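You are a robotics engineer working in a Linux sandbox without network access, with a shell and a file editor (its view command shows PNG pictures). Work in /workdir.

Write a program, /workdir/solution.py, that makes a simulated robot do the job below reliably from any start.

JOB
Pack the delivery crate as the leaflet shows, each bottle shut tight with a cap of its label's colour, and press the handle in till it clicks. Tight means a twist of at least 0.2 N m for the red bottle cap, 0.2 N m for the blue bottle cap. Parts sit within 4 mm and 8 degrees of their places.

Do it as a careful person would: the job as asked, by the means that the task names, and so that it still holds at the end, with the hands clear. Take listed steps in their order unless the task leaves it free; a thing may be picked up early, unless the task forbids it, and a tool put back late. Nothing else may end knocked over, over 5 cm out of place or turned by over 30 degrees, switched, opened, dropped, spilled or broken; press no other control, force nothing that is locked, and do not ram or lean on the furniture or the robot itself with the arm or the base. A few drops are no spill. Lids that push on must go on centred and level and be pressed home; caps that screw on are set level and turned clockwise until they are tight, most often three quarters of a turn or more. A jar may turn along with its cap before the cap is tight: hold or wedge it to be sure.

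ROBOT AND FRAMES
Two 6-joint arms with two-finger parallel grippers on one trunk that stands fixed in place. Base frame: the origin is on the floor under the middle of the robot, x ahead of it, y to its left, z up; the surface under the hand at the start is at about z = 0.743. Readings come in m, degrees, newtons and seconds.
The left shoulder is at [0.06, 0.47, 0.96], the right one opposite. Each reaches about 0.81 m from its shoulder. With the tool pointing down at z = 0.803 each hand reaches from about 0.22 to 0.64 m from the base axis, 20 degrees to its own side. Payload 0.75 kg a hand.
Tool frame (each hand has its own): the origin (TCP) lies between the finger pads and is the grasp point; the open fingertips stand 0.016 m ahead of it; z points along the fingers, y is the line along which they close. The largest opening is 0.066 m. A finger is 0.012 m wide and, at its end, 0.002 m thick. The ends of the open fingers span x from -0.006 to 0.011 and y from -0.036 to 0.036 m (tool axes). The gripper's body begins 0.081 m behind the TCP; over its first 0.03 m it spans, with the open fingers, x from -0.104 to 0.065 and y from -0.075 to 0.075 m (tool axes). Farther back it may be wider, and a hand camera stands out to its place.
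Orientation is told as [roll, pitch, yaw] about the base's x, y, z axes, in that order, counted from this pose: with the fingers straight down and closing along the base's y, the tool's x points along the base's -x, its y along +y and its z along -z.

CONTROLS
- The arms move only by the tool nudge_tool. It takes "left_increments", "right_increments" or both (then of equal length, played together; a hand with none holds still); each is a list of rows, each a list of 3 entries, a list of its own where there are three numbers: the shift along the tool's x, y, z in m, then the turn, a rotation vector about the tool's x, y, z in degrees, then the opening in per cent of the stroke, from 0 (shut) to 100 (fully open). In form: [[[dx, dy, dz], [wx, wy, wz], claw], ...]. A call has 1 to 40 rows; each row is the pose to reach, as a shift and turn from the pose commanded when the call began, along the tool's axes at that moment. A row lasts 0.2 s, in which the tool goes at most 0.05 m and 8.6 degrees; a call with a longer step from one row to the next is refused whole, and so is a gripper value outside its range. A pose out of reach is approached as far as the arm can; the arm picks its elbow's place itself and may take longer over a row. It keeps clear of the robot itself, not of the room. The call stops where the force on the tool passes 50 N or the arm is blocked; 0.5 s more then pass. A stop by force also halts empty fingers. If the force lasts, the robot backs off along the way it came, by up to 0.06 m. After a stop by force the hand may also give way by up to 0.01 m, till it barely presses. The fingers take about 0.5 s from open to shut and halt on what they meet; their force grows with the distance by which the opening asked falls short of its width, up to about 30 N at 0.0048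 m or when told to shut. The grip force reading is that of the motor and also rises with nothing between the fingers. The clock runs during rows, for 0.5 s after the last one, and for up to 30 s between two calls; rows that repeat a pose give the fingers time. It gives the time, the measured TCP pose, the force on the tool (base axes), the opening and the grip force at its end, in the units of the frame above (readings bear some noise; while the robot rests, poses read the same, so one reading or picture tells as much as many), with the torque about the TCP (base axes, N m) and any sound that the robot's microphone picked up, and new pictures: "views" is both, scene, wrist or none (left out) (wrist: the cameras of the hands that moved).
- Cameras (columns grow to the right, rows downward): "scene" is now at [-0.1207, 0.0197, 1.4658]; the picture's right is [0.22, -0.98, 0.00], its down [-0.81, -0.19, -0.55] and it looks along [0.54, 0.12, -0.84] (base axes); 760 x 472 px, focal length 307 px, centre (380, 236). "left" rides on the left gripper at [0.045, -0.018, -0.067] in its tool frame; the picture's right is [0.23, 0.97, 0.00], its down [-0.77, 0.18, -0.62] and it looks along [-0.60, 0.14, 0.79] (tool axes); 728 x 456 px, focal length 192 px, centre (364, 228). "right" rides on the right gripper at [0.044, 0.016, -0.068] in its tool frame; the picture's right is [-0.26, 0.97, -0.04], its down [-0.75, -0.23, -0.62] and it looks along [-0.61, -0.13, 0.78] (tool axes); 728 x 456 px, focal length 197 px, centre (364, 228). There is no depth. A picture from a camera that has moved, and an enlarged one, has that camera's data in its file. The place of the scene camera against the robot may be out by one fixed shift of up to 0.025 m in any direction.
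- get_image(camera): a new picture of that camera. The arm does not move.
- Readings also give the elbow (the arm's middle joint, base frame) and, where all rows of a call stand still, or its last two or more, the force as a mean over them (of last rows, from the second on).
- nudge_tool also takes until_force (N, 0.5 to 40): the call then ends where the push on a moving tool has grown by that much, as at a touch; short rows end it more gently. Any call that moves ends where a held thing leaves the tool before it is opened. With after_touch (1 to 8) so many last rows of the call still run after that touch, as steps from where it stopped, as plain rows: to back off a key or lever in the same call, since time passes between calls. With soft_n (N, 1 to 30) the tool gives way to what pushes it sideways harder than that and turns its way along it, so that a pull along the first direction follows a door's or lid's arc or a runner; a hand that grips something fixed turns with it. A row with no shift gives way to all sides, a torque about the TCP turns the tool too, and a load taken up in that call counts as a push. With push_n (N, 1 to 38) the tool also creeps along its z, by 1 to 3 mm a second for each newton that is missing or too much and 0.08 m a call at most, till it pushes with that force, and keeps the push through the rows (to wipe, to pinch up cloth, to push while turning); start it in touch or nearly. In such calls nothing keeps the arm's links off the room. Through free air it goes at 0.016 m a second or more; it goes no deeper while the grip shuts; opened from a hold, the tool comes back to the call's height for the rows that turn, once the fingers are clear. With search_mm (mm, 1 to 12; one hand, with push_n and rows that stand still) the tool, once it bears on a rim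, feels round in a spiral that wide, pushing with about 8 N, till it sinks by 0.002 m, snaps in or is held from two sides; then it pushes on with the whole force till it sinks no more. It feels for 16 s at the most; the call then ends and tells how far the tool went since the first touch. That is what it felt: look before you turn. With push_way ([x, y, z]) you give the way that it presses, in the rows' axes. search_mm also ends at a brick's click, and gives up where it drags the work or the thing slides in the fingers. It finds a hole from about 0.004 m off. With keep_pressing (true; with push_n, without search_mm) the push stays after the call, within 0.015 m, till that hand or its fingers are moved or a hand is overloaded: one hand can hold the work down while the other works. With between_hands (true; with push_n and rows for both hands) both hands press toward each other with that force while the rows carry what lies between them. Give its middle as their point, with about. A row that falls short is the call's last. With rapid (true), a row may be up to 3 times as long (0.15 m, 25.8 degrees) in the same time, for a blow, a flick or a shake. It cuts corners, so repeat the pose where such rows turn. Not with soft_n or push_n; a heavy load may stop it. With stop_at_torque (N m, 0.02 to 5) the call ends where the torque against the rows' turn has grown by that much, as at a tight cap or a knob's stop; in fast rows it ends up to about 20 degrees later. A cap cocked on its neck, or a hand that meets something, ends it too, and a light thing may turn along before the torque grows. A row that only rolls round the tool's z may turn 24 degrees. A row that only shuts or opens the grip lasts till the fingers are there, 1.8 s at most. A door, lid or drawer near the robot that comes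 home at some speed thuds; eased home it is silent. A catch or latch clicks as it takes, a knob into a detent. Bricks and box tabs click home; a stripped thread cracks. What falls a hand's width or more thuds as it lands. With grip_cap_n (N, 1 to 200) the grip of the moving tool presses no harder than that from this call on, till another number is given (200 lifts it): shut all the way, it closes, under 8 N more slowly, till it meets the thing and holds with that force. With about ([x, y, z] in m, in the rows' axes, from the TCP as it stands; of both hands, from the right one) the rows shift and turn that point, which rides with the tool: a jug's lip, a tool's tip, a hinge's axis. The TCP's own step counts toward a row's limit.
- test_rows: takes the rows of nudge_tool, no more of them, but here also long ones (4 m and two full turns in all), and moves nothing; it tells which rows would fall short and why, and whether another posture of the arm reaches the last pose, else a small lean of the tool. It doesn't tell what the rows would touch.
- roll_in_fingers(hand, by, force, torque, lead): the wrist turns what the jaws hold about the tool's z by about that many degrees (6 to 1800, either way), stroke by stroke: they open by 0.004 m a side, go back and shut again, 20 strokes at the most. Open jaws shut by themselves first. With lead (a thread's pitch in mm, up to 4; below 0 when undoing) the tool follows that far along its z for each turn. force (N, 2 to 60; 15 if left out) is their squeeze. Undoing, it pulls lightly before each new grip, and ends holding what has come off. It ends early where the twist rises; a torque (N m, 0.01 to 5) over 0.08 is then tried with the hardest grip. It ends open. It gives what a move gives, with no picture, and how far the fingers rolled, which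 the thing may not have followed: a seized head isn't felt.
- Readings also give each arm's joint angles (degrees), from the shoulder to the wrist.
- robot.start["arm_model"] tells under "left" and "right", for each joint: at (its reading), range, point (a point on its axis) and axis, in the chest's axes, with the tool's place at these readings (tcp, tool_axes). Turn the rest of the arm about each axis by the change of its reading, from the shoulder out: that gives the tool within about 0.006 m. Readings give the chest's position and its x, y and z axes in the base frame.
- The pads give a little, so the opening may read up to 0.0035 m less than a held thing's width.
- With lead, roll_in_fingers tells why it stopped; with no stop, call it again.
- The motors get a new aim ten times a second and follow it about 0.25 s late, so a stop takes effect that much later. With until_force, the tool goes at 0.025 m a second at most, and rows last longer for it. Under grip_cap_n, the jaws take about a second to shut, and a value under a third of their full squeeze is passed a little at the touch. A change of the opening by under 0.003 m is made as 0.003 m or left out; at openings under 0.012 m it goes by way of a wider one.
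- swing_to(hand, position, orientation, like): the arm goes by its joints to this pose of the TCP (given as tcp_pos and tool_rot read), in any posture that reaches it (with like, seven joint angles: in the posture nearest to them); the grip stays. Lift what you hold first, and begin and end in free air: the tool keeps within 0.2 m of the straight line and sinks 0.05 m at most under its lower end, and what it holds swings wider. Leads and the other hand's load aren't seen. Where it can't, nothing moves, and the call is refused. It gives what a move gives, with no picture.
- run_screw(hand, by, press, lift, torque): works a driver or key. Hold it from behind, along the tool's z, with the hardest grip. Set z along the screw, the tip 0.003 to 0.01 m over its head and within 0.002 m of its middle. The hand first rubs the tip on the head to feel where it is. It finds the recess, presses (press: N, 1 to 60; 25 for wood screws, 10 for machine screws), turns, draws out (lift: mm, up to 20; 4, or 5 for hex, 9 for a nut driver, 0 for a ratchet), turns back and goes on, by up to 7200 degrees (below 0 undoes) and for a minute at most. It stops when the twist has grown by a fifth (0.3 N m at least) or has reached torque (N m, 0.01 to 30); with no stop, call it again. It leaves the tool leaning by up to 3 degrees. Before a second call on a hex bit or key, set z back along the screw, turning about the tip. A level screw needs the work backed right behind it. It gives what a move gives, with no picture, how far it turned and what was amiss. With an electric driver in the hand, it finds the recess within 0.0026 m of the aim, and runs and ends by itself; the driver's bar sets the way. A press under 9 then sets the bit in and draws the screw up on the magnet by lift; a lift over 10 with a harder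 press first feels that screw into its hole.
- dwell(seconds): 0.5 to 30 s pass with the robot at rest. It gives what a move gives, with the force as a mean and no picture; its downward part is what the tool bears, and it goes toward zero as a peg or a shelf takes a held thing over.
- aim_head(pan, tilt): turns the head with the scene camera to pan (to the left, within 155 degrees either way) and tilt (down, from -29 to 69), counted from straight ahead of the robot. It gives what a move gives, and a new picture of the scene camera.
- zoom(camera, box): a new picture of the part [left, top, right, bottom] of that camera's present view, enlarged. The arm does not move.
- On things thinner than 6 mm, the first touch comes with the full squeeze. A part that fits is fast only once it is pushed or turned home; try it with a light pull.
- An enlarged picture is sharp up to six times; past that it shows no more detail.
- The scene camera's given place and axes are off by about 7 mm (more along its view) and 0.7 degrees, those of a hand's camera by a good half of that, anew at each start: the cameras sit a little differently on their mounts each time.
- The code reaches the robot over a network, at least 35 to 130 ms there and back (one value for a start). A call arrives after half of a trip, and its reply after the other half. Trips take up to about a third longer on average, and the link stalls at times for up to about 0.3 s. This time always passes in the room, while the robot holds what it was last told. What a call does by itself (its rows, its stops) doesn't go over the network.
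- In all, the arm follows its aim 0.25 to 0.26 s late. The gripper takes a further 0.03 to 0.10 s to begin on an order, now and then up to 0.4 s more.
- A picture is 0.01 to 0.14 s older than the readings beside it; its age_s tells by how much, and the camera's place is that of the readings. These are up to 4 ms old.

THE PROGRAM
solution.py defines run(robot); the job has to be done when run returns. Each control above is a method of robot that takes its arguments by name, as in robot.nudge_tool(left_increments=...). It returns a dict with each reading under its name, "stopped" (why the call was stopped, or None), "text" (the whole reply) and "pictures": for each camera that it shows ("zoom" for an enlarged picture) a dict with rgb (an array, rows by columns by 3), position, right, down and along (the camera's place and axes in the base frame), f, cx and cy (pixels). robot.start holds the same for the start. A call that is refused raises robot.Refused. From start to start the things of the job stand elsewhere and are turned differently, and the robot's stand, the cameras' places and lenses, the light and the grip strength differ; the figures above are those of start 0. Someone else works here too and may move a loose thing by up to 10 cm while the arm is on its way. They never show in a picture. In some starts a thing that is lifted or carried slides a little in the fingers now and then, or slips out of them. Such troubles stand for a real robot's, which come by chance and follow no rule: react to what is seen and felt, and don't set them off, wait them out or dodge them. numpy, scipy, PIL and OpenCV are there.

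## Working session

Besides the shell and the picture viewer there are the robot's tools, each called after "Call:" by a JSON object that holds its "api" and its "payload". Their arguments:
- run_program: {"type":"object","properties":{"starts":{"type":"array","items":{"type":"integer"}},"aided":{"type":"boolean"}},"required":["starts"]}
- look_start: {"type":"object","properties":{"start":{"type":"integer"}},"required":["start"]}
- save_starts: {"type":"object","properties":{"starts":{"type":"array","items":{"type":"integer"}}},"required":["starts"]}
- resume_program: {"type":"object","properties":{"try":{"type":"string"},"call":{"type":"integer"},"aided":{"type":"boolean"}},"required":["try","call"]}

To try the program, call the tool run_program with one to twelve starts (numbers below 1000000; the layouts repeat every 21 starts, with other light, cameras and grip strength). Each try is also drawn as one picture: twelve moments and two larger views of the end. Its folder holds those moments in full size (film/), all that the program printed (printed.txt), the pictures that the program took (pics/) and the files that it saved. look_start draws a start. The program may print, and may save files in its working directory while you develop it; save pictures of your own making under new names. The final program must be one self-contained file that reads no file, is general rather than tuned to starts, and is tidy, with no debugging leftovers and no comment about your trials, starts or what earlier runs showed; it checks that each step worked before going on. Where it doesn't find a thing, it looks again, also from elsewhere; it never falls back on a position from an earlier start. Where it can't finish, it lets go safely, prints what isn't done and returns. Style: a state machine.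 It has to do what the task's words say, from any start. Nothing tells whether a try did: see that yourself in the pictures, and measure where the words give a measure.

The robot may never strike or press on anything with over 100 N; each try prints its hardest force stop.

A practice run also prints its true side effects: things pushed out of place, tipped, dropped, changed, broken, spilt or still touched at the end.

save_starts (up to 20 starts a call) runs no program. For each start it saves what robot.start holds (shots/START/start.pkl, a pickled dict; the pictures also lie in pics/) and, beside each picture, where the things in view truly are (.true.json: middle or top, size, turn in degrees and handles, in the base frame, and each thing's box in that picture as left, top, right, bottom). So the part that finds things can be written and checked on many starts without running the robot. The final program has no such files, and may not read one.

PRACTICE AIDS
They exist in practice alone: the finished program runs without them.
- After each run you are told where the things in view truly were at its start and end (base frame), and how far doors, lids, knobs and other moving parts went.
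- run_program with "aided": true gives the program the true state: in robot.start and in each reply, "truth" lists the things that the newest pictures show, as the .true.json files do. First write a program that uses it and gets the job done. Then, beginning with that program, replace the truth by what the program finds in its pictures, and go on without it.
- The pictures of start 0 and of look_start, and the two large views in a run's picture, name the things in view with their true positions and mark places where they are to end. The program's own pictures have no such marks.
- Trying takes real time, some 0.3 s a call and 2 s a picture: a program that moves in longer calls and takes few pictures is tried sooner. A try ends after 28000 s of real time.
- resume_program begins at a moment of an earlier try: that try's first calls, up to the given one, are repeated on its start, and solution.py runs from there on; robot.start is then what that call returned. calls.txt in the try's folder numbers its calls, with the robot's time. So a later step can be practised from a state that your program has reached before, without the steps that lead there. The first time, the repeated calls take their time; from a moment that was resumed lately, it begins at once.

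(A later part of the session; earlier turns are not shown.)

```bash
cd /workdir && cat tools/ev.sh tools/tr.sh build.sh; df -h /workdir | tail -1; tools/ev.sh 050 | cut -c1-220 | head -150
```

```text
#!/bin/bash
# ev.sh run-prefix : important events
for d in $(ls -dv /workdir/runs/$1*); do echo "== ${d##*/}: $(grep '!!' $d/trace.txt | grep -v 'SETBACK the .* arm was stopped' | sed -E 's/^([-0-9]+ )*([0-9]+) !!/\2/; s/stopped in row ([0-9]+) \((.).* hand\): the (held thing left|arm was blocked).*/\3 r\1/; s/\.0//g; s/SETBACK the/SB/; s/ is not in sight/ unseen/' | tr '\n' '|' | tr -s ' ')"; done
#!/bin/bash
# tr.sh run from to : trace lines
awk -v a=$2 -v b=$3 '{n=0; for(i=1;i<=NF&&$i~/^-?[0-9]+$/;i++)n=$i; if(n>=a&&n<=b)print}' /workdir/runs/$1/trace.txt | cut -c1-170
#!/bin/bash
# build.sh            -> final solution.py ; build.sh eN -> dev build with exp/rec.py and exp/eN.py
cd /workdir
cat $(for m in $(cat src/ORDER); do echo src/$m.py; done) > solution.py
if [ -n "$1" ]; then cat exp/rec.py tools/common.py >> solution.py; for e in "$@"; do cat exp/$e.py >> solution.py; done; fi
python3 -m py_compile solution.py && wc -l solution.py
/dev/vda        252G   41G   42G  50% /
== 050_start4203: 72 SETBACK practice drop|88 found LD [445 171 786] lean 101 |236 SB short divider does not go home|327 SB short divider does not go home|417 SB short divider does not go home|508 SB short divider does n
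== 050_start4206: 117 SETBACK practice drop|128 shifted SD [-4.1 0.3 0]|136 found SD [380 272 750] lean 90 |278 SETBACK practice drop|296 found IP [657 322 772] lean 90 |447 end 814s cpu 170s 387 MB undone 9|
== 050_start4207: 72 thud |73 SETBACK practice drop|83 shifted RB [3 0.8 0]|90 found LD [535 97 766] lean 180 |288 SB short divider does not go home|381 SB short divider does not go home|474 SB short divider does not go 
== 050_start4208: 203 SETBACK practice drop|219 found SD [511 109 802] lean 77 |290 SETBACK practice drop|300 shifted C [-7.9 0.6 0]|300 shifted LD [-7.9 0.7 0]|300 shifted SD [-6.8 0.5 0]|300 shifted SD [-8.9 0.8 0]|307
== 050_start4212: 1062 snap |1083 end 1805s cpu 273s 386 MB undone 0|
== 050_start4213: 201 SETBACK practice drop|217 found IP [443 275 748] lean 90 |281 SETBACK practice drop|291 shifted BB [-13.4 18.4 0]|298 found IP [344 395 762] lean 90 |404 end 821s cpu 191s 392 MB undone 9|
== 050_start4214: 188 SETBACK practice drop|198 shifted RC [6.8 -2.1 0]|205 found SD [264 117 743] lean 90 |345 SETBACK practice drop|357 shifted H [-2.4 -5.8 0]|357 gone BC [448 -81 748]|364 found IP [482 -102 753] lean
== 050_start4218: 396 thud held thing left r9|413 found BB [461 334 798] lean 0 |1094 snap |1115 end 1857s cpu 269s 390 MB undone 0|
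```

```bash
cd /workdir && cat src/job.py
```

```text
# ---------------------------------------------------------------- the job

PATIENCE, RETRY_SHIFTS = 6, (0, 0.8, 1.6, 0, -0.8, 1.2, 0.4)
TIGHT, CAP_PITCH, HOLD_DOWN = 0.2, 3 * MM, 12
TROUBLES = Setback, ArithmeticError, IndexError, ValueError


@dataclass(eq=False)
class Seat:
    """A place that the leaflet shows: in mm on the crate or on another seat's thing, and how deep the part goes in."""
    shape: Shape
    at: tuple
    yaw: float
    depth: float
    drop: float
    host: object = None
    thing: Body = None
    done: bool = False
    rounds: int = 0


def leaflet():
    """The leaflet's steps in their order, each with its seats."""
    bottles = [Seat(BOTTLE[colour], (48 * end, 30.8 * s, FLOOR), 0, 56, 105) for colour, end in ((RED, -1), (BLUE, 1)) for s in (-1, 1)]
    return [[Seat(LONG_DIVIDER, (0, 0, FLOOR), 0, 56, 72)],
            [Seat(SHORT_DIVIDER, (17 * s, 0, FLOOR), 90 * DEG, 56, 72) for s in (-1, 1)],
            [Seat(ICE_PACK, (0, 30.8 * s, FLOOR), 90 * DEG, 56, 72) for s in (-1, 1)],
            bottles,
            [Seat(CAP[bottle.shape.colour], (0, 0, 127), 0, 11, 30, bottle) for bottle in bottles],
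            [Seat(HANDLE, (0, 0, 27.5), 0, 38, 58)]]


def slip_spread(shape, first=False):
    """How a held thing may lie off its supposed pose, in the tool's axes."""
    flat = np.r_[3 * MM, 0.3 * MM * first, 3 * MM, 0.6 * DEG * first, 4 * DEG, 0.4 * DEG * first]
    return flat if shape in DIVIDERS else np.maximum(flat, loose(0.5 * MM, 2 * DEG))


class Job:
    """The state machine. Each state is a method that gives the next one."""

    def __init__(self, robot):
        self.rig = Rig(robot)
        self.place = Workplace(self.rig)
        self.planner = Planner(self.place)
        self.steps, self.seat, self.carry = leaflet(), None, None
        self.seats, self.giving_up, self.unfound = sum(self.steps, []), False, set()
        self.tries, self.skid = 0, np.zeros(3)

    @property
    def arm(self):
        return self.carry.grip.arm

    @property
    def mm(self):
        return MM * self.place.crate.scale

    def host_of(self, seat):
        return seat.host.thing if seat.host else self.place.crate

    def goals_for(self, seat):
        count = seat.shape.symmetry or 24
        return [Frame(upright(*np.multiply(seat.at, self.mm), seat.yaw + 2 * math.pi * k / count), self.host_of(seat))
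                for k in range(count)]

    def loose_things(self, shape):
        return [thing for thing in self.place.all_of(shape) if all(thing is not seat.thing for seat in self.seats)]

    def travel(self, arm, q):
        arm.trim = np.eye(4)
        arm.follow(self.planner.route(arm, q))

    def park(self, arm):
        if not arm.at_home:
            self.travel(arm, arm.home)
            if not arm.load:
                arm.set_jaws(STROKE)

    def hand_at(self, height, shift=0.0, dip=0.0):
        """The hand's pose that holds the load so high over its goal, shifted and dipping toward the goal's x."""
        return shifted(self.carry.goal.pose, Z * height) @ pose(X * shift, rot(Y * dip)) @ inverse(self.arm.load.T)

    def load_offset(self):
        return step_to(self.carry.goal.pose, self.carry.thing.pose)

    def run(self, state):
        setbacks = collections.Counter()
        while state:
            try:
                state = state()
            except TROUBLES as setback:
                print(f"{state.__name__}: {setback}")
                setbacks[self.seat] += 1
                self.planner.failed += [self.carry] * (state in (self.grasp, self.bring, self.enter, self.sink))
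                self.giving_up = setbacks[self.seat] >= PATIENCE
                state = self.recover if setbacks[self.seat] < PATIENCE + 3 else self.abandon

    def survey(self):
        for arm in self.rig.arms:
            arm.follow(arm.sweep(arm.q, arm.home))
        self.place.survey()
        return self.plan

    def unblocking(self, thing):
        """A carry that takes away a small thing, or the crate while it is empty, to make room around a thing; or None."""
        movable = [other for shape in SMALL_THINGS for other in self.loose_things(shape) if other is not thing]
        return self.planner.make_room(thing, movable + [self.place.crate] * (not self.steps[0][0].thing))

    def clearing(self):
        """A carry that frees a cap which would be hard to take once the bottles stand in the crate, or None."""
        place, planner = self.place, self.planner
        if any(seat.thing for seat in self.steps[3]):
            return None
        bottles = [Body(seat.shape, self.goals_for(seat)[0].T, place.crate, place.crate.scale) for seat in self.steps[3]]
        for cap in self.loose_things(CAP[RED]) + self.loose_things(CAP[BLUE]):
            later = [thing for thing in place.obstacles(cap) if thing.shape not in (ICE_PACK, *DIVIDERS, *BOTTLE.values())]
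            hemmed_in = len(list(itertools.islice(planner.free_grips(cap, later + bottles), 4))) < 4
            if hemmed_in and (carry := planner.set_aside(cap, [place.crate]) or self.unblocking(cap)):
                return carry
        return None

    def filling(self, seat, things):
        """The best carry that fills a seat with one of the things or brings one nearer to it, or None."""
        planner, aim = self.planner, (self.goals_for(seat), seat.drop * self.mm)
        small = seat.shape in SMALL_THINGS
        carries = [planner.carry(thing, *aim, LYING_TOLL * (small and lean_of(thing.pose) > 20 * DEG)) for thing in things]
        if not any(carry and carry.cost < 4 for carry in carries):
            carries += [planner.relay(thing, *aim, int(not small or lean_of(thing.pose) > 2.5)) for thing in things]
        for handovers in (1, 2):
            if not any(carries) and seat.shape not in BOTTLE.values():
                carries = [planner.relay(thing, *aim, handovers) for thing in things]
        if not any(carries):
            carries = [planner.fetch(thing) or self.unblocking(thing) for thing in things]
        return min(filter(None, carries), key=lambda carry: carry.cost, default=None)

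    def plan(self):
        seats = next(filter(None, ([seat for seat in step if not seat.done] for step in self.steps)), None)
        if not seats or self.giving_up:
            return self.inspect
        self.seat = max(seats, key=lambda seat: bool(seat.thing) + min(norm(self.goals_for(seat)[0].pose[:3, 3] - arm.shoulder)
                                                                       for arm in self.rig.arms))
        if self.seat.thing:
            return self.tighten if self.seat.host else self.press
        self.place.take_stock(self.place.glance())
        if set(self.place.missing()) - self.unfound:
            return self.search
        if strays := self.place.strays():
            fitting = [thing for thing in strays if thing.shape is self.seat.shape]
            self.carry = self.filling(self.seat, fitting) or self.planner.set_aside(strays[0], [self.place.crate])
        else:
            self.carry = self.clearing() or self.filling(self.seat, self.loose_things(self.seat.shape))
        self.seat.rounds += 1
        if not self.carry or self.seat.rounds > 2 * PATIENCE:
            raise Setback(f"no hand can bring the {self.seat.shape.name}")
        return self.approach

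    def search(self):
        for arm in self.rig.arms:
            self.park(arm)
        for effort in range(4):
            if self.place.missing() and (effort < 2 or self.seat.shape in self.place.missing()):
                self.place.search(effort)
        self.unfound = set(self.place.missing())
        if not self.loose_things(self.seat.shape):
            self.unfound = set()
            raise Setback(f"the {self.seat.shape.name} is not in sight")
        return self.plan

    def approach(self):
        arm, thing, grip = self.arm, self.carry.thing, self.carry.grip
        other = self.rig.other(arm)
        if not other.load:
            self.park(other)
            arm.relax()
        arm.opening = grip.opening
        self.travel(arm, arm.joints(backed_off(thing.pose @ grip.T, STANDOFF)))
        level = not other.load and np.abs(thing.pose[2, :3]).max() > math.cos(1 * DEG)
        turn = 3 * DEG * (thing.shape.symmetry > 0 or abs(thing.pose[2, 2]) < 0.5)
        before = thing.skin
        if self.place.sight(arm, thing, sliding(3 * MM, turn, 0.5 * MM) if level else loose(2 * MM, 2 * DEG)) < 0.45:
            if not other.load:
                self.place.lose(thing)
            raise Setback(f"the {thing.shape.name} is not where it was")
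        return self.grasp if other.load or np.abs(thing.skin - before).max() < 5 * MM else self.plan

    def grasp(self):
        arm, thing, grip = self.arm, self.carry.thing, self.carry.grip
        T, giver, origin = thing.pose @ grip.T, self.rig.other(arm), Frame(thing.T, thing.parent)
        arm.glide(backed_off(T, 0.03), T, speed=0.04)
        if not -4.5 * MM < arm.set_jaws(0) - grip.width < 2.5 * MM + 0.012 * (thing.shape is ICE_PACK):
            raise Setback(f"the fingers missed the {thing.shape.name}")
        thing.put(T @ inverse(grip.held), arm.hand)
        thing.T[1, 3] -= apply(thing.T @ grip.held, PAD)[1]
        arm.load, arm.load_width = thing, arm.width
        if giver.load:
            self.let_go(giver, 0.02)
            self.park(giver)
        else:
            arm.glide(*self.planner.lift_off(arm), speed=0.05)
        arm.load_width = arm.width
        if self.place.sight(arm, thing, slip_spread(thing.shape, True)) < 0.35:
            raise Setback(f"the {thing.shape.name} does not show in the fingers")
        askew = norm((apply(thing.pose @ grip.held, PAD) - apply(arm.hand.T, PAD))[:2]) > 5.5 * MM
        if askew and thing.shape in BOTTLE.values() and lean_of(origin.pose) < 5 * DEG:
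            self.carry.goal = origin
            return self.set_down
        return self.bring

    def bring(self):
        self.travel(self.arm, self.arm.joints(self.hand_at(0 if self.carry.onward else self.hover)))
        if self.carry.onward:
            self.carry = self.carry.onward
            return self.approach
        self.tries, self.rig.clicked = 0, False
        return self.enter if self.depth else self.set_down

    @property
    def depth(self):
        return self.seat.depth * self.mm if self.carry.goal.rides_on(self.place.crate) else 0.0

    @property
    def hover(self):
        return self.depth + 16 * MM

    def look_at_load(self):
        self.place.sight(self.arm, self.arm.load, slip_spread(self.arm.load.shape), *[self.place.crate] * bool(self.depth))
        if not self.arm.reaches(self.hand_at(0)):
            raise Setback(f"the {self.arm.load.shape.name} cannot be put there as it lies in the fingers")

    def again(self, state, trouble):
        self.tries += 1
        if self.tries >= len(RETRY_SHIFTS):
            raise Setback(f"the {self.carry.thing.shape.name} {trouble}")
        return state

    def set_down(self):
        self.look_at_load()
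        self.arm.glide(self.hand_at(0), speed=0.02)
        self.arm.glide(self.hand_at(-1 * MM), speed=0.002, press=3)
        return self.release

    def foot_height(self):
        """How high the highest corner of the load's foot is over the goal."""
        load = self.carry.thing
        foot = load.shape.corners[load.shape.corners[:, 2] < load.shape.low[2] + 1 * MM]
        return load.point(foot)[:, 2].max() - self.carry.goal.pose[2, 3]

    def enter(self):
        """Bring the load's foot past the rim; where it skids over the rim instead, aim to the other side next time.

        A divider turns in the fingers if its far end catches, so that end leads, clear of its wall."""
        arm, depth = self.arm, self.depth
        self.look_at_load()
        far_end = -math.copysign(arm.load.shape in DIVIDERS, apply(inverse(arm.load.T), PAD)[0])

        def at(height, lead):
            dip = 2.5 * MM * lead * far_end
            T = self.hand_at(depth + height * MM + abs(dip), -1.6 * MM * lead * far_end, dip / arm.load.shape.high[0])
            return shifted(T, -self.skid * RETRY_SHIFTS[self.tries] * MM)

        arm.hover_at(at(10, 1), 0.012)
        arm.hover_at(at(3, 1), 0.012)
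        arm.glide(at(-5, 1), at(-7, 0.5), at(-11, 0), speed=0.012)
        self.look_at_load()
        if self.foot_height() < depth - 4.5 * MM:
            return self.sink
        self.skid = unit(self.load_offset()[:3] * (1, 1, 0))
        arm.glide(shifted(arm.hand.T, 0.015 * Z), self.hand_at(self.hover), speed=0.04)
        return self.again(self.enter, "catches on the rim")

    def sink(self):
        """Lower the load in steps till it bears on its seat."""
        arm = self.arm
        for height in np.linspace(self.load_offset()[2], 0, 2 + int(max(0, self.load_offset()[2]) / 0.016))[1:]:
            arm.glide(self.hand_at(height), speed=0.025)
            if self.load_offset()[2] > height + 6 * MM:
                break
        else:
            arm.glide(self.hand_at(-2 * MM), speed=0.005, press=4)
        self.look_at_load()
        if self.foot_height() < 3 * MM:
            return self.release
        arm.glide(shifted(self.hand_at(self.foot_height() + 5 * MM), rot(Z * 2.4 * self.tries) @ X * 1.5 * MM), speed=0.02)
        return self.again(self.sink, "does not go home")

    def let_go(self, arm, play):
        arm.load = None
        arm.follow([arm.q])
        arm.set_jaws(arm.width + play)
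        arm.glide(backed_off(arm.hand.T, STANDOFF), speed=0.06)

    def release(self):
        arm, thing, goal = self.arm, self.carry.thing, self.carry.goal
        thing.put(shifted(goal.pose, Z * max(0, self.load_offset()[2])) if self.depth else self.place.laid_down(thing), goal.parent)
        self.let_go(arm, 0.012)
        if self.depth:
            self.seat.thing, self.seat.done = thing, thing.shape in (ICE_PACK, *DIVIDERS, *BOTTLE.values())
            self.check_seat(arm)
        else:
            self.place.sight(arm, thing, sliding(3 * MM, 3 * DEG))
        return self.plan

    def tighten(self):
        """Screw a cap down stroke by stroke, leaning on it toward the end so that the crate stays put.

        It is tight when the twist is far over the mark, or over it while the pads slip or the crate turns."""
        cap = self.seat.thing
        arm, first, stroke = self.planner.stroke(cap)

        def at(angle, rise=0.0):
            return pose(cap.point(pinch_point(cap)) + Z * rise, rot(-Z * angle * DEG)) @ first

        def turn(start, end, pitch=0.0, press=0.0):
            angles = np.linspace(start, end, 2 + int(abs(end - start) / 8))[1:]
            arm.follow([arm.joints(at(angle, -pitch * (0.3 + angle / 360))) for angle in angles], press)
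            return arm.twist

        def sunk():
            return self.goals_for(self.seat)[0].T[2, 3] - cap.T[2, 3]

        self.park(self.rig.other(arm))
        arm.opening = CAP_OPENING
        self.travel(arm, arm.joints(at(0, 0.025)))
        self.check_seat(arm)
        arm.glide(at(0), speed=0.03)
        crate, friction, turned, stiff, tight = self.place.crate.pose, [], 0, [], False
        while not tight:
            if turned > 900:
                raise Setback(f"the {cap.shape.name} does not get tight")
            friction.append(turn(0, 5))
            if abs(arm.set_jaws(0) - 35 * self.mm) > 4 * MM:
                raise Setback(f"the fingers missed the {cap.shape.name}")
            angle, twist = 5, 0
            while angle < stroke and not tight:
                pace = 5 if stiff or twist > 0.6 * TIGHT else 12 if turned > 330 or sunk() > 2.8 * MM else 30
                step = min(stroke - angle, pace)
                twist = turn(angle, angle + step, CAP_PITCH, HOLD_DOWN * (pace < 30)) - np.mean(friction)
                angle, turned = angle + step, turned + step
                if twist > 1.15 * TIGHT:
                    stiff.append(twist)
                    self.check_seat(arm)
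                    tight = twist > 2.5 * TIGHT or len(stiff) > 9 or step_to(crate, self.place.crate.pose)[5] < -2.5 * DEG
            if arm.press:
                arm.lean(0)
            arm.set_jaws(CAP_OPENING)
            self.check_seat(arm)
            if not tight:
                friction.append(-turn(angle, 0))
        arm.glide(at(angle, 0.025), speed=0.05)
        if sunk() < 1.2 * MM and turned < 250:
            raise Setback(f"the {cap.shape.name} binds before it is down")
        print(f"the {cap.shape.name} is tight at {max(stiff):.2f} N m")
        self.seat.done = True
        return self.plan

    def press(self):
        """Lean on the handle's bar with the fingertips, harder and harder, till it clicks."""
        handle = self.seat.thing
        arm, touch = self.planner.push(handle, Z * 169.8 * self.mm, 0.01)
        self.park(self.rig.other(arm))
        arm.opening = 0.01
        self.travel(arm, arm.joints(shifted(handle.pose @ touch, 0.02 * Z)))
        self.check_seat(arm)
        for height in (8 * MM, 0):
            arm.glide(shifted(handle.pose @ touch, Z * height), speed=0.02)
        for force in range(10, 43, 4):
            self.seat.done = self.rig.clicked
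            arm.lean(force)
            if self.seat.done or norm(step_to(handle.pose @ touch, arm.hand.T)[:3]) > 0.012:
                break
        self.seat.done = self.rig.clicked
        arm.lean(0)
        arm.glide(shifted(arm.hand.T, 0.025 * Z), speed=0.04)
        if not self.seat.done:
            raise Setback("the handle did not click")
        print("the handle has clicked in")
        return self.plan

    def check_seat(self, arm):
        """Look at the thing in the present seat. Where it is gone or stands proud, the seat counts as empty again."""
        seat, thing = self.seat, self.seat.thing
        shown = self.place.sight(arm, thing, sliding(0.7 * MM, 0.6 * DEG, 2.5 * MM), self.place.crate)
        offset = thing.pose[:3, 3] - self.goals_for(seat)[0].pose[:3, 3]
        if shown < 0.3 or offset[2] > 4 * MM or norm(offset) > (10 if seat.host else 5) * MM:
            seat.thing, seat.done = None, False
            if shown < 0.3:
                self.place.lose(thing)
            raise Setback(f"the {thing.shape.name} does not sit in its place")

    def touch_down(self, arm):
        """Lower the load till it bears on whatever lies under it."""
        for T in line_between(arm.hand.T, self.planner.landing(arm), 0.01):
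            arm.glide(T, speed=0.03)
            if arm.hand.T[2, 3] > T[2, 3] + 4 * MM:
                return

    def still_holds(self, arm):
        """Whether the load is in the fingers as it was. One that has caught there otherwise is lowered, to be let go."""
        if arm.set_jaws(0) < 2.5 * MM:
            return False
        if abs(arm.width - arm.load_width) < 4 * MM and self.place.sight(arm, arm.load, 2 * slip_spread(arm.load.shape, True)) > 0.5:
            return True
        self.touch_down(arm)
        return False

    def recover(self):
        """After a setback: take the empty hands away, and put down what is still held."""
        if self.place.ground is None:
            return self.report if self.giving_up else self.survey
        for arm in self.rig.arms:
            if arm.load and not self.still_holds(arm):
                self.place.lose(arm.load)
                arm.load = None
            if not arm.load and not arm.at_home:
                arm.set_jaws(min(STROKE, arm.width + 0.012))
                arm.glide(backed_off(arm.hand.T, 0.02), speed=0.05)
                self.park(arm)
        for arm in self.rig.arms:
            if arm.load:
                self.carry = self.planner.put_back(arm)
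                return self.bring
        return self.plan

    def abandon(self):
        """The last resort: put down what is held where it is, and take the hands away."""
        for arm in self.rig.arms:
            with contextlib.suppress(*TROUBLES):
                if arm.load:
                    self.touch_down(arm)
            with contextlib.suppress(*TROUBLES):
                if not arm.at_home or arm.load:
                    self.let_go(arm, 0.012)
        return self.report

    def inspect(self):
        """With the hands clear, look once more at the parts that show."""
        for arm in self.rig.arms:
            self.park(arm)
        for self.seat in self.steps[4] + self.steps[5]:
            if self.seat.done:
                self.check_seat(self.rig.left)
        return self.report

    def report(self):
        undone = [seat.shape.name for seat in self.seats if not seat.done]
        print("not done: " + ", ".join(undone) if undone else "the crate is packed")


def run(robot):
    job = Job(robot)
    job.run(job.survey)
```

```bash
cd /workdir && cat src/workplace.py
```

```text
# ---------------------------------------------------------------- the workplace

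WORK_SPACE = np.array(list(itertools.product((0.19, 0.75), (-0.40, 0.55), (0.73, 0.88))))
# Where the left hand looks around (the right one mirrors it): x, y, z, heading and tilt.
LOOKOUTS = ((0.30, 0.42, 1.02, -35, 0), (0.44, 0.38, 1.00, -105, 0), (0.45, 0.14, 1.00, -140, 0),
            (0.40, 0.04, 1.02, -40, 35), (0.29, 0.06, 1.00, 55, 0), (0.24, 0.24, 1.00, -10, 12))
GROUND_GRID = np.stack(np.meshgrid(np.arange(0, 96), np.arange(-75, 76), indexing="ij"), axis=-1) * 0.01
UPRIGHT, ON_FACE, ON_SIDE = np.eye(3), rot(X * math.pi / 2), rot(Y * math.pi / 2)
LANDMARKS = {HANDLE: 1, ICE_PACK: 2, BOTTLE[BLUE]: 2, BOTTLE[RED]: 2, CAP[RED]: 2, CAP[BLUE]: 2}
SMALL_THINGS = ICE_PACK, *BOTTLE.values(), *CAP.values()
KIT = {CRATE: 1, **LANDMARKS, LONG_DIVIDER: 1, SHORT_DIVIDER: 2, STAND: 1}
LYING_TOLL = 6
HAND_SPREAD = loose(1.2 * MM, 0.25 * DEG)


class Workplace:
    """What stands where on the table, as the cameras tell it."""

    def __init__(self, rig):
        self.rig, self.table, self.crate, self.things = rig, Frame(pose(Z * 0.74)), None, []
        self.edge, self.top, self.ground, self.last_seen = None, None, None, {}
        self.random = np.random.default_rng(0)

    def overview(self):
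        """The scene camera's picture of the whole work space, and its four quarters enlarged."""
        box = self.rig.box_around(WORK_SPACE)
        size = (box[2:] - box[:2]) * 0.54
        corners = itertools.product(*zip(box[:2], box[2:] - size))
        return self.rig.shoot(box=box), [self.rig.shoot(box=np.r_[corner, corner + size]) for corner in corners]

    def tour(self, arm):
        """Take the hand from lookout to lookout, with a picture from each."""
        side = np.sign(arm.shoulder[1])
        for x, y, z, heading, tilt in LOOKOUTS:
            T = pose((x, y * side, z), tool_axes(heading * side * DEG, tilt * DEG))
            arm.follow(arm.sweep(arm.q, joints_for(arm.shoulder, T)))
            yield self.rig.shoot(arm), arm.q
        arm.follow(arm.sweep(arm.q, arm.home))

    def survey(self):
        """Find everything, and learn how the cameras and arms truly stand."""
        rig = self.rig
        rig.aim_head(5, 50)
        for arm in [None] + rig.arms:
            rig.balance(arm, self.table.T[2, 3])
        overview, tiles = self.overview()
        self.learn(overview, tiles, {arm: list(self.tour(arm)) for arm in rig.arms})

    def learn(self, overview, tiles, tours):
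        self.find_crate(overview, tiles)
        for shape in LANDMARKS:
            self.find(shape, overview, tiles, least=0.6)
        views = self.calibrate(tiles, tours)
        self.things = [t for t in self.things if t is self.crate or support(t, sharpest(views, t.middle), self.things)[0] > 0.4]
        for view in [overview] + views:
            for shape in KIT:
                self.find(shape, view, tiles + views)
        for thing in self.things[1:]:
            share = support(thing, sharpest(tiles + views, thing.middle), self.things)[0]
            if share < 0.75 or thing.shape in DIVIDERS:
                self.things.remove(thing)
                for view in [overview] + sharpest(views, thing.middle, 2) * (share < 0.75):
                    self.find(thing.shape, view, tiles + views, share)
                self.things += [thing] * (thing.shape in self.missing())
        self.find_edge([overview] + views)
        self.map_ground([overview] + views)
        return views

    def find_crate(self, view, pictures):
        crates = [crate for _, crate in hunt(CRATE, UPRIGHT, 1.0, self.table, view, pictures, [])[:3]]
        for crate in crates:
            fit(pictures, [crate], [Unknown(crate, sliding(0.01, 6 * DEG)), UnknownScale([crate], 0.05)], [], (8, 6, 4, 3, 2, 1))
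        crates = [crate for crate in crates if support(crate, pictures, [])[0] > 0.5]
        if not crates:
            raise Setback("the crate is not in sight")
        self.crate = max(crates, key=lambda crate: support(crate, pictures, [])[0])
        self.things = [self.crate]

    def all_of(self, shape):
        return [thing for thing in self.things if thing.shape is shape]

    def missing(self):
        return [shape for shape, count in KIT.items() for _ in range(count - len(self.all_of(shape)))]

    def find(self, shape, view, pictures, least=0.45):
        """Add the missing things of a shape that the view leads to."""
        while shape in self.missing():
            found = hunt(shape, ON_FACE if shape is HANDLE else UPRIGHT, self.crate.scale, self.table, view, pictures, self.things)
            found = [(share, body) for share, body in found if share > least and self.has_room(body)]
            if not found:
                return
            self.things.append(max(found, key=lambda item: item[0])[1])

    def glance(self):
        """A picture from each camera, where it is."""
        return [self.rig.shoot(box=self.rig.box_around(WORK_SPACE))] + [self.steadied(self.rig.shoot(arm)) for arm in self.rig.arms]

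    def take_stock(self, views):
        """Check that the things on the table stand where they stood, and strike off those that are gone."""
        for thing in [thing for thing in self.things if thing.parent is self.table]:
            share, length = support(thing, views, self.things)
            if length > 20 and share < 0.55:
                closer = [self.close_up(None, thing)] + sharpest([view for view in views if view.eye.parent], thing.middle, 3)
                if thing is self.crate:
                    self.track_crate(closer)
                elif self.refit(thing, sliding(4 * MM, 5 * DEG), closer) < 0.4 and support(thing, closer, self.things)[1] > 30:
                    self.lose(thing)

    def lose(self, thing):
        self.last_seen[thing.shape] = thing.middle
        self.things.remove(thing)

    def track_crate(self, pictures):
        """Follow the crate if it has been pushed or turned."""
        for spread in (sliding(5 * MM, 4 * DEG), sliding(0.02, 8 * DEG)):
            share, length = support(self.crate, pictures, self.things)
            if length > 100 and share < 0.5:
                self.refit(self.crate, spread, pictures)

    def search(self, effort):
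        """Seek the missing things: at first from where the cameras are, with more effort from the lookouts and less strictly."""
        overview, tiles = self.overview()
        tours = [self.tour(arm) if effort % 2 else [(self.rig.shoot(arm), arm.q)] for arm in self.rig.arms]
        views = [self.steadied(view) for tour in tours for view, _ in tour]
        self.take_stock(tiles + views)
        missing = self.missing()
        for shape in missing:
            self.rummage(shape, tiles + views, 0.4 + 0.23 * 0.6 ** effort)
        if effort % 2 and self.missing() != missing:
            self.map_ground([overview] + views)

    def leads(self, shape, clues):
        """Some spots where a shape's colour shows unaccounted for, those near where it was last seen first."""
        heights = self.table.T[2, 3] + np.array([4, 12, 25, 40, 60, 80, 100, 120, 145]) * MM
        grid = np.array([(x, y, z) for x, y in GROUND_GRID[ndimage.binary_closing(self.top, iterations=6)] for z in heights])
        votes = np.array([clue.at(grid, shape.colour) for clue in clues])
        promise = votes.sum(0) / (np.count_nonzero(votes, axis=0) + 2) * np.where(self.above_ground(grid) > 0, 1, 0.3)
        if shape in self.last_seen:
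            promise *= 0.25 + 0.75 * np.exp(-((grid - self.last_seen[shape]) ** 2).sum(1) / 0.2 ** 2)
        while promise.max() > 0.08:
            near = np.linalg.norm(grid - grid[promise.argmax()], axis=1) < 0.015 + min(0.04, shape.radius)
            yield np.average(grid[near], 0, np.maximum(promise[near], 0) ** 3)
            promise[near] = 0

    def rummage(self, shape, pictures, least):
        """Add a thing that may have fallen any way."""
        def tried(T, flat):
            body = Body(shape, inverse(self.table.T) @ T, self.table, self.crate.scale)
            return self.settle(body, witnesses[-5:], flat), body

        clues, found = {picture: Clues(picture, shape, self.things) for picture in pictures}, [(least, None)]
        for spot in itertools.islice(self.leads(shape, clues.values()), 5):
            witnesses, trials = sharpest(pictures, spot, 7), []
            for rest in (UPRIGHT, ON_FACE, ON_SIDE, None, None) * (len(witnesses) > 1):
                T = tumble(shape, self.crate.scale, rest, self.table.T[2, 3], spot, [clues[p] for p in witnesses], self.things, self.random)
                trials += [tried(T @ upright(0, 0, 0, turn), rest is not None) for turn in (0, math.pi / 4)[:1 + (shape.symmetry == 4)]]
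            for k in range(8 * bool(trials)):
                trials.sort(key=lambda trial: -trial[0])
                if 0.35 < trials[0][0] < 0.68:
                    body, step = trials[k % 2][1], self.random.normal(size=6) * loose(7 * MM, 8 * DEG)
                    trials.append(tried(nudged(pose(body.middle), step) @ shifted(body.pose, -body.middle), False))
            found = sorted(found + trials, key=lambda trial: -trial[0])
            if found[0][0] > max(least, 0.62):
                break
        self.things += filter(None, found[0][1:])

    def settle(self, body, pictures, flat=True):
        """Fit a body that was just found, whichever end up suits the pictures better. Gives how likely it is to lie so."""
        spread, trials = sliding(4 * MM, 6 * DEG, 2 * MM) if flat else loose(4 * MM, 6 * DEG), []
        for _ in range(2):
            seek(body, spread * loose(1.7, 1), pictures, [body], self.things, 600, body.middle)
            fit(pictures, [body], [Unknown(body, spread, body.middle)], self.things, (4, 3, 2, 1), 200)
            share, length = support(body, pictures, self.things)
            cue = -hollowness(body, pictures) if body.shape in CAP.values() else gain(body, pictures, self.things)
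            trials.append((share * length / (length + 15), cue, body.T))
            body.T = body.T @ pose(2 * body.shape.middle * body.scale, rot(X * math.pi))
        share, _, body.T = max(trials, key=lambda trial: trial[abs(trials[0][0] - trials[1][0]) < 0.1])
        height, core = body.skin[:, 2].min() - self.table.T[2, 3], body.point(body.shape.core)
        gap = min(min(body.gap(thing), 3 * thing.distance(core).min()) for thing in self.things)
        afloat, buried = min(gap, height if flat else gap) > 5 * MM, self.above_ground(body.middle[None])[0] < 0
        return share - 0.05 * (not flat) - 0.15 * (afloat or buried) + 20 * min(0, height + 3 * MM, gap + 4 * MM)

    def steadied(self, view):
        """A hand's view, with the hand fitted to the things that it shows."""
        things = [thing for thing in self.things if thing.rides_on(self.table)]
        fit([view], things, [Unknown(view.eye.parent, HAND_SPREAD)], self.things, (4, 2, 1), 100)
        return view

    def has_room(self, body):
        return not any(body.overlaps(thing) for thing in self.things if {thing.shape, body.shape} - set(DIVIDERS) != {STAND})

    def locate_camera(self, arm, views):
        """Find the hand camera's place from the fingers, which alone stay sharp in a blend of its views."""
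        blend = {**self.rig.lenses[arm.side], "rgb": np.mean([view.rgb / view.level for view in views], axis=0) * 130}
        picture, fingers = Picture(blend, arm.eye, 1, []), arm.parts()[:2]
        seek(arm.eye, loose(3 * MM, 0), [picture], fingers, fingers)
        fit([picture], fingers, [Unknown(arm.eye, loose(4 * MM, 0.2 * DEG))], fingers, (4, 2, 1, 1))
        arm.mount = arm.eye.T
        for view in views:
            view.eye.T = arm.mount

    def agreement(self, picture):
        outlines = [Outline(thing, picture, self.things, 150) for thing in self.things]
        return sum(o.agreement() * o.length for o in outlines) / (sum(o.length for o in outlines) + 20)

    def align(self, view):
        """Move a view's hand till the things lie where the view shows them; tells whether they do."""
        hand, start = view.eye.parent, view.eye.parent.T
        for shift, count in ((0.012, 1200), (0.02, 4000)):
            hand.T = start
            seek(hand, loose(shift, 3 * DEG), [view], self.things, self.things, count, apply(start, -HAND * Z))
            fit([view], self.things, [Unknown(hand, loose(0.015, 3 * DEG))], self.things, (6, 4, 2, 1), 150)
            if self.agreement(view) > 0.5:
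                return True
        return False

    def calibrate(self, tiles, tours):
        """Fit the arms' errors, the scene camera, the table and the things to all views at once."""
        rig, views, linkages, offsets = self.rig, [], [], []
        for arm, tour in tours.items():
            self.locate_camera(arm, [view for view, _ in tour])
            tour = [(view, q) for view, q in tour if self.align(view)]
            if len(tour) < 3:
                raise Setback(f"the {arm.side} hand's views do not match the scene")
            views += [view for view, _ in tour]
            linkages.append(UnknownLinkage(arm.linkage, [(view.eye.parent, q) for view, q in tour]))
            offsets += [apply(arm.tool(q), -HAND * Z) - apply(view.eye.parent.T, -HAND * Z) for view, q in tour]
        for frame in [rig.head, self.table] + [view.eye.parent for view in views]:
            frame.T = shifted(frame.T, np.median(offsets, axis=0))
        for linkage in linkages:
            linkage.follow_hands()
        wobbles = [Unknown(view.eye, loose(0.4 * MM, 0.1 * DEG)) for view in views]
        for reaches in ((8, 6, 4), (3, 2, 1, 1)):
            unknowns = [Unknown(rig.head, loose(0.015, 1 * DEG)), Unknown(self.table, np.r_[0.01 * Z, 0, 0, 0]),
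                        UnknownScale(self.things, 0.02)] + [Unknown(thing, sliding(5 * MM, 3 * DEG)) for thing in self.things]
            fit(tiles + views, self.things, unknowns + linkages + wobbles, self.things, reaches, 120)
        for arm in rig.arms:
            arm.hand.T = arm.tool(arm.q)
        return views

    def open_to(self, view, places, height=0.0):
        """Which of these places, so high over the table, a view looks down on unhindered; and their pixels."""
        points = np.c_[places, np.full(len(places), self.table.T[2, 3] + height)]
        eye, (pixels, depth) = view.eye.pose[:3, 3], view.project(points)
        rows = np.flatnonzero(view.contains(pixels) & (depth > 0.05) & (unit(points - eye)[:, 2] < -0.3))
        rows = rows[cast(eye, points[rows] - eye, self.things + view.robot_parts)[1] < 0]
        return rows, pixels[rows]

    def find_edge(self, views):
        """Find the table's near edge: the line before all things at which the most views step from its green to another shade."""
        places = np.array(list(itertools.product(np.arange(0.05, 0.5, 0.004), np.arange(-0.5, 0.5, 0.02))))
        votes, feet = np.zeros(len(places)), np.vstack([thing.skin[:, :2] for thing in self.things])
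        for view in views:
            rows, pixels = self.open_to(view, places)
            near, far = (view.project(view.on_level(pixels, self.table.T[2, 3]) + X * side * 5 * MM)[0] for side in (-1, 1))
            step = np.abs(np.log((view.sample(near) + 5) / (view.sample(far) + 5))).max(1)
            votes[rows] += (view.outside_of(GREEN, far) < 0) * np.minimum(step, 0.3)
        lines = []
        for inward in (rot(Z * angle * DEG)[:2, 0] for angle in np.arange(-40, 40, 0.5)):
            offsets = (feet @ inward).min() - np.arange(-0.02, 0.2, 0.002)
            scores = np.exp(-((places @ inward - offsets[:, None]) / (5 * MM)) ** 2) @ votes
            lines.append((scores.max(), *inward, offsets[scores.argmax()]))
        self.edge = np.array(max(lines)[1:])

    def inside_edge(self, points):
        """How far these lie beyond the table's near edge."""
        return points[..., :2] @ self.edge[:2] - self.edge[2]

    def map_ground(self, views):
        """Note how high the strange things reach: those that hide the table and are no part of the kit."""
        def sights(places, height):
            green, strange = np.zeros((2, len(places)), int)
            for view in views:
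                rows, pixels = self.open_to(view, places, height)
                off_green = view.outside_of(GREEN, pixels)
                green[rows] += off_green < -1
                strange[rows] += off_green > 1
            return green, strange

        places = GROUND_GRID.reshape(-1, 2)
        green, strange = sights(places, 0)
        beyond_edge = self.inside_edge(places) > 0
        self.top = ndimage.binary_fill_holes(ndimage.binary_opening(((green > 0) & beyond_edge).reshape(GROUND_GRID.shape[:2])))
        covered = np.flatnonzero((strange > 4 * green) & (beyond_edge | (np.abs(places[:, 1]) > 0.58)))
        heights = np.zeros(len(places))
        for height in np.arange(0.015, 0.3, 0.015):
            heights[covered] = height
            green, strange = sights(places[covered], height)
            covered = covered[strange > 6 * green]
        self.ground = ndimage.grey_opening(heights.reshape(self.top.shape), 3)

    def cells(self, points):
        return np.round((points[..., :2] - GROUND_GRID[0, 0]) / 0.01).astype(np.int32).clip(0, np.array(self.ground.shape, np.int32) - 1)

    def above_ground(self, points):
        return points[:, 2] - self.table.T[2, 3] - self.ground[tuple(self.cells(points).T)]

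    def free_spots(self, thing, point, around, count=150):
        """Frames for a thing on the table, lying as now or upright, with a point of it around there; and their tolls."""
        taken = np.uint8(~self.top | (self.ground > 0) | (GROUND_GRID[..., 0] < 0.2))
        for other in self.things:
            if other is not thing:
                cv2.fillConvexPoly(taken, cv2.convexHull(self.cells(other.skin)[:, ::-1].copy()), 1)
        room, random = ndimage.distance_transform_edt(1 - taken) * 0.01, np.random.default_rng(0)
        rests, spots, tolls = [self.laid_down(thing)], [], []
        rests += [pose(Z * self.table.T[2, 3])] * (thing.shape in SMALL_THINGS and lean_of(rests[0]) > 1)
        for k, rest in enumerate(rests, 1):
            rest = shifted(rest, -apply(rest, point * thing.scale) * (1, 1, 0))
            for x, y, yaw in random.normal((*around, 0), (0.09, 0.1, 9), (8000, 3)):
                T = upright(x, y, 0, yaw) @ rest
                gap = room[tuple(self.cells(apply(T, thing.shape.skin[::3] * thing.scale)).T)].min()
                if gap > 0.015 and len(spots) < k * count:
                    spots.append(Frame(inverse(self.table.T) @ T, self.table))
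                    tolls.append(3 * math.exp(-gap / 0.025) + LYING_TOLL * (k < len(rests)))
        return spots, np.array(tolls)

    def strays(self):
        """The loose things that lie in or over the crate."""
        def is_over(thing):
            return (np.abs(apply(inverse(self.crate.pose), thing.skin)[:, :2]) < np.array([78, 61]) * MM * thing.scale).all(1).any()

        return [thing for thing in self.things if thing.parent is self.table and thing.shape not in (CRATE, STAND) and is_over(thing)]

    def crate_shifts(self):
        """The free frames near the crate's own in which it stays within easy reach."""
        def remoteness(body):
            return min(norm((body.middle - arm.shoulder)[:2]) for arm in self.rig.arms)

        shifts = [rot(Z * heading * DEG) @ X * distance * MM for heading in range(0, 360, 15) for distance in range(10, 41, 10)]
        spots = [Body(CRATE, shifted(self.crate.T, shift), self.table, self.crate.scale) for shift in shifts]
        return [spot for spot in spots if remoteness(spot) < max(0.57, remoteness(self.crate)) and self.above_ground(spot.skin).min() > -MM
                and min(spot.gap(thing) for thing in self.obstacles(self.crate)) > 8 * MM]

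    def laid_down(self, thing):
        """The nearest pose in which a thing rests flat on the table."""
        T = thing.pose
        k = np.abs(T[2, :3]).argmax()
        up = T[:3, k] * np.sign(T[2, k])
        R = rot(unit(np.cross(up, Z)) * math.acos(min(1.0, up[2]))) @ T[:3, :3]
        x, y, _ = thing.middle - R @ thing.shape.middle * thing.scale
        return pose((x, y, self.table.T[2, 3] - (thing.shape.corners @ R[2]).min() * thing.scale), R)

    def clearance(self, movers, obstacles, far=0.02):
        """The least gap between some bodies and the obstacles or the ground."""
        gaps = [self.above_ground(mover.skin).min() for mover in movers]
        middles, radii = np.array([o.middle for o in obstacles]), np.array([o.radius for o in obstacles])
        for mover in movers if min(gaps) > 0 else ():
            near = np.linalg.norm(middles - mover.middle, axis=1) < radii + mover.radius + far
            gaps += [mover.gap(obstacle, far) for obstacle in itertools.compress(obstacles, near)]
        return min(gaps + [far])

    def obstacles(self, *ignored):
        return [thing for thing in self.things if thing not in ignored] + [self.rig.platform]

    def close_up(self, watcher, *things):
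        points = np.vstack([thing.point(thing.shape.corners) + 0.02 * way for thing in things for way in (X, -X, Y, -Y)])
        return self.rig.shoot(watcher, self.rig.box_around(points, watcher))

    def look(self, arm, *things):
        """Pictures from the two other cameras, enlarged on these things, and from the hand's own."""
        return [self.close_up(watcher, *things) for watcher in (None, self.rig.other(arm))] + [self.rig.shoot(arm)]

    def freedom(self, thing, spread):
        """A spread in base axes and its pivot; that of a held thing is given in its hand's axes, about the pads."""
        for arm in self.rig.arms:
            if thing is arm.load:
                return np.kron(np.eye(2), arm.hand.T[:3, :3]) * spread, apply(arm.hand.T, PAD)
        return np.diag(spread), thing.middle

    def refit(self, thing, spread, pictures):
        """Fit a thing to the pictures, seeking it farther around if need be. Gives how well they bear it out."""
        def rated(handicap):
            share, length = support(thing, pictures, self.things)
            return share - handicap * (1 + 60 / (length + 1)), share, thing.T

        def fitted(start, handicap):
            for reaches in ((4, 2, 1, 1), (1.5, 1, 1)):
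                thing.T = start
                fit(pictures, [thing], [Unknown(thing, *self.freedom(thing, spread))], self.things, reaches, 250)
                yield rated(handicap)

        trials = [rated(0.01), *fitted(thing.T, 0)]
        for doubtful, width in ((0.75, 2.5), (0.5, 5)):
            if max(share for _, share, _ in trials) < doubtful:
                thing.T = trials[0][2]
                wide, pivot = self.freedom(thing, width * spread)
                seek(thing, wide, pictures, [thing], self.things, round(320 * width), pivot)
                trials += [trial for trial in fitted(thing.T, 0.032 * width) if trial[1] > 0.52]
        _, share, thing.T = max(trials, key=lambda trial: trial[0])
        return share

    def sight(self, arm, thing, spread, *beside):
        """Look at a thing: fit the hands to the things around it, then the thing itself. Gives how well it shows."""
        def borne_out(bodies):
            return sum(math.prod(support(body, pictures, self.things)) for body in bodies)

        def fit_with_hands(bodies, unknowns, reaches, witnesses):
            """A fit that is taken back where it suits the witnesses less, or puts a hand farther off than its joints can err."""
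            before, least = [(unknown, unknown.value) for unknown in hands + unknowns], 0.85 * borne_out(witnesses)
            fit(pictures, bodies, hands + unknowns, self.things, reaches, 200)
            if max(norm(hand.value) for hand in hands) > 5 or borne_out(witnesses) < least:
                for unknown, value in before:
                    unknown.set(value)

        pictures = self.look(arm, thing, *beside)
        if beside:
            self.track_crate(pictures[:2])
        around = [other for other in self.things if other is not thing and other.rides_on(self.table) and other.shape not in DIVIDERS]
        around = sorted(around, key=lambda other: norm(other.middle - thing.middle) - 2 * other.radius)[:6]
        hands = [Unknown(picture.eye.parent, HAND_SPREAD) for picture in pictures if picture.eye.parent]
        places = [Unknown(other, sliding(2 * MM, 1 * DEG) if other in beside else sliding(0.4 * MM, 0.4 * DEG))
                  for other in around if other.parent is self.table]
        fit_with_hands(around, places, (4, 2, 1), around)
        if self.refit(thing, spread, pictures) > 0.45:
            fit_with_hands(around + [thing], places + [Unknown(thing, *self.freedom(thing, 0.5 * spread))], (2, 1.5, 1), [thing])
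        arm.trim = inverse(arm.linkage.tool(arm.q)) @ arm.hand.T
        return support(thing, pictures, self.things)[0]
```

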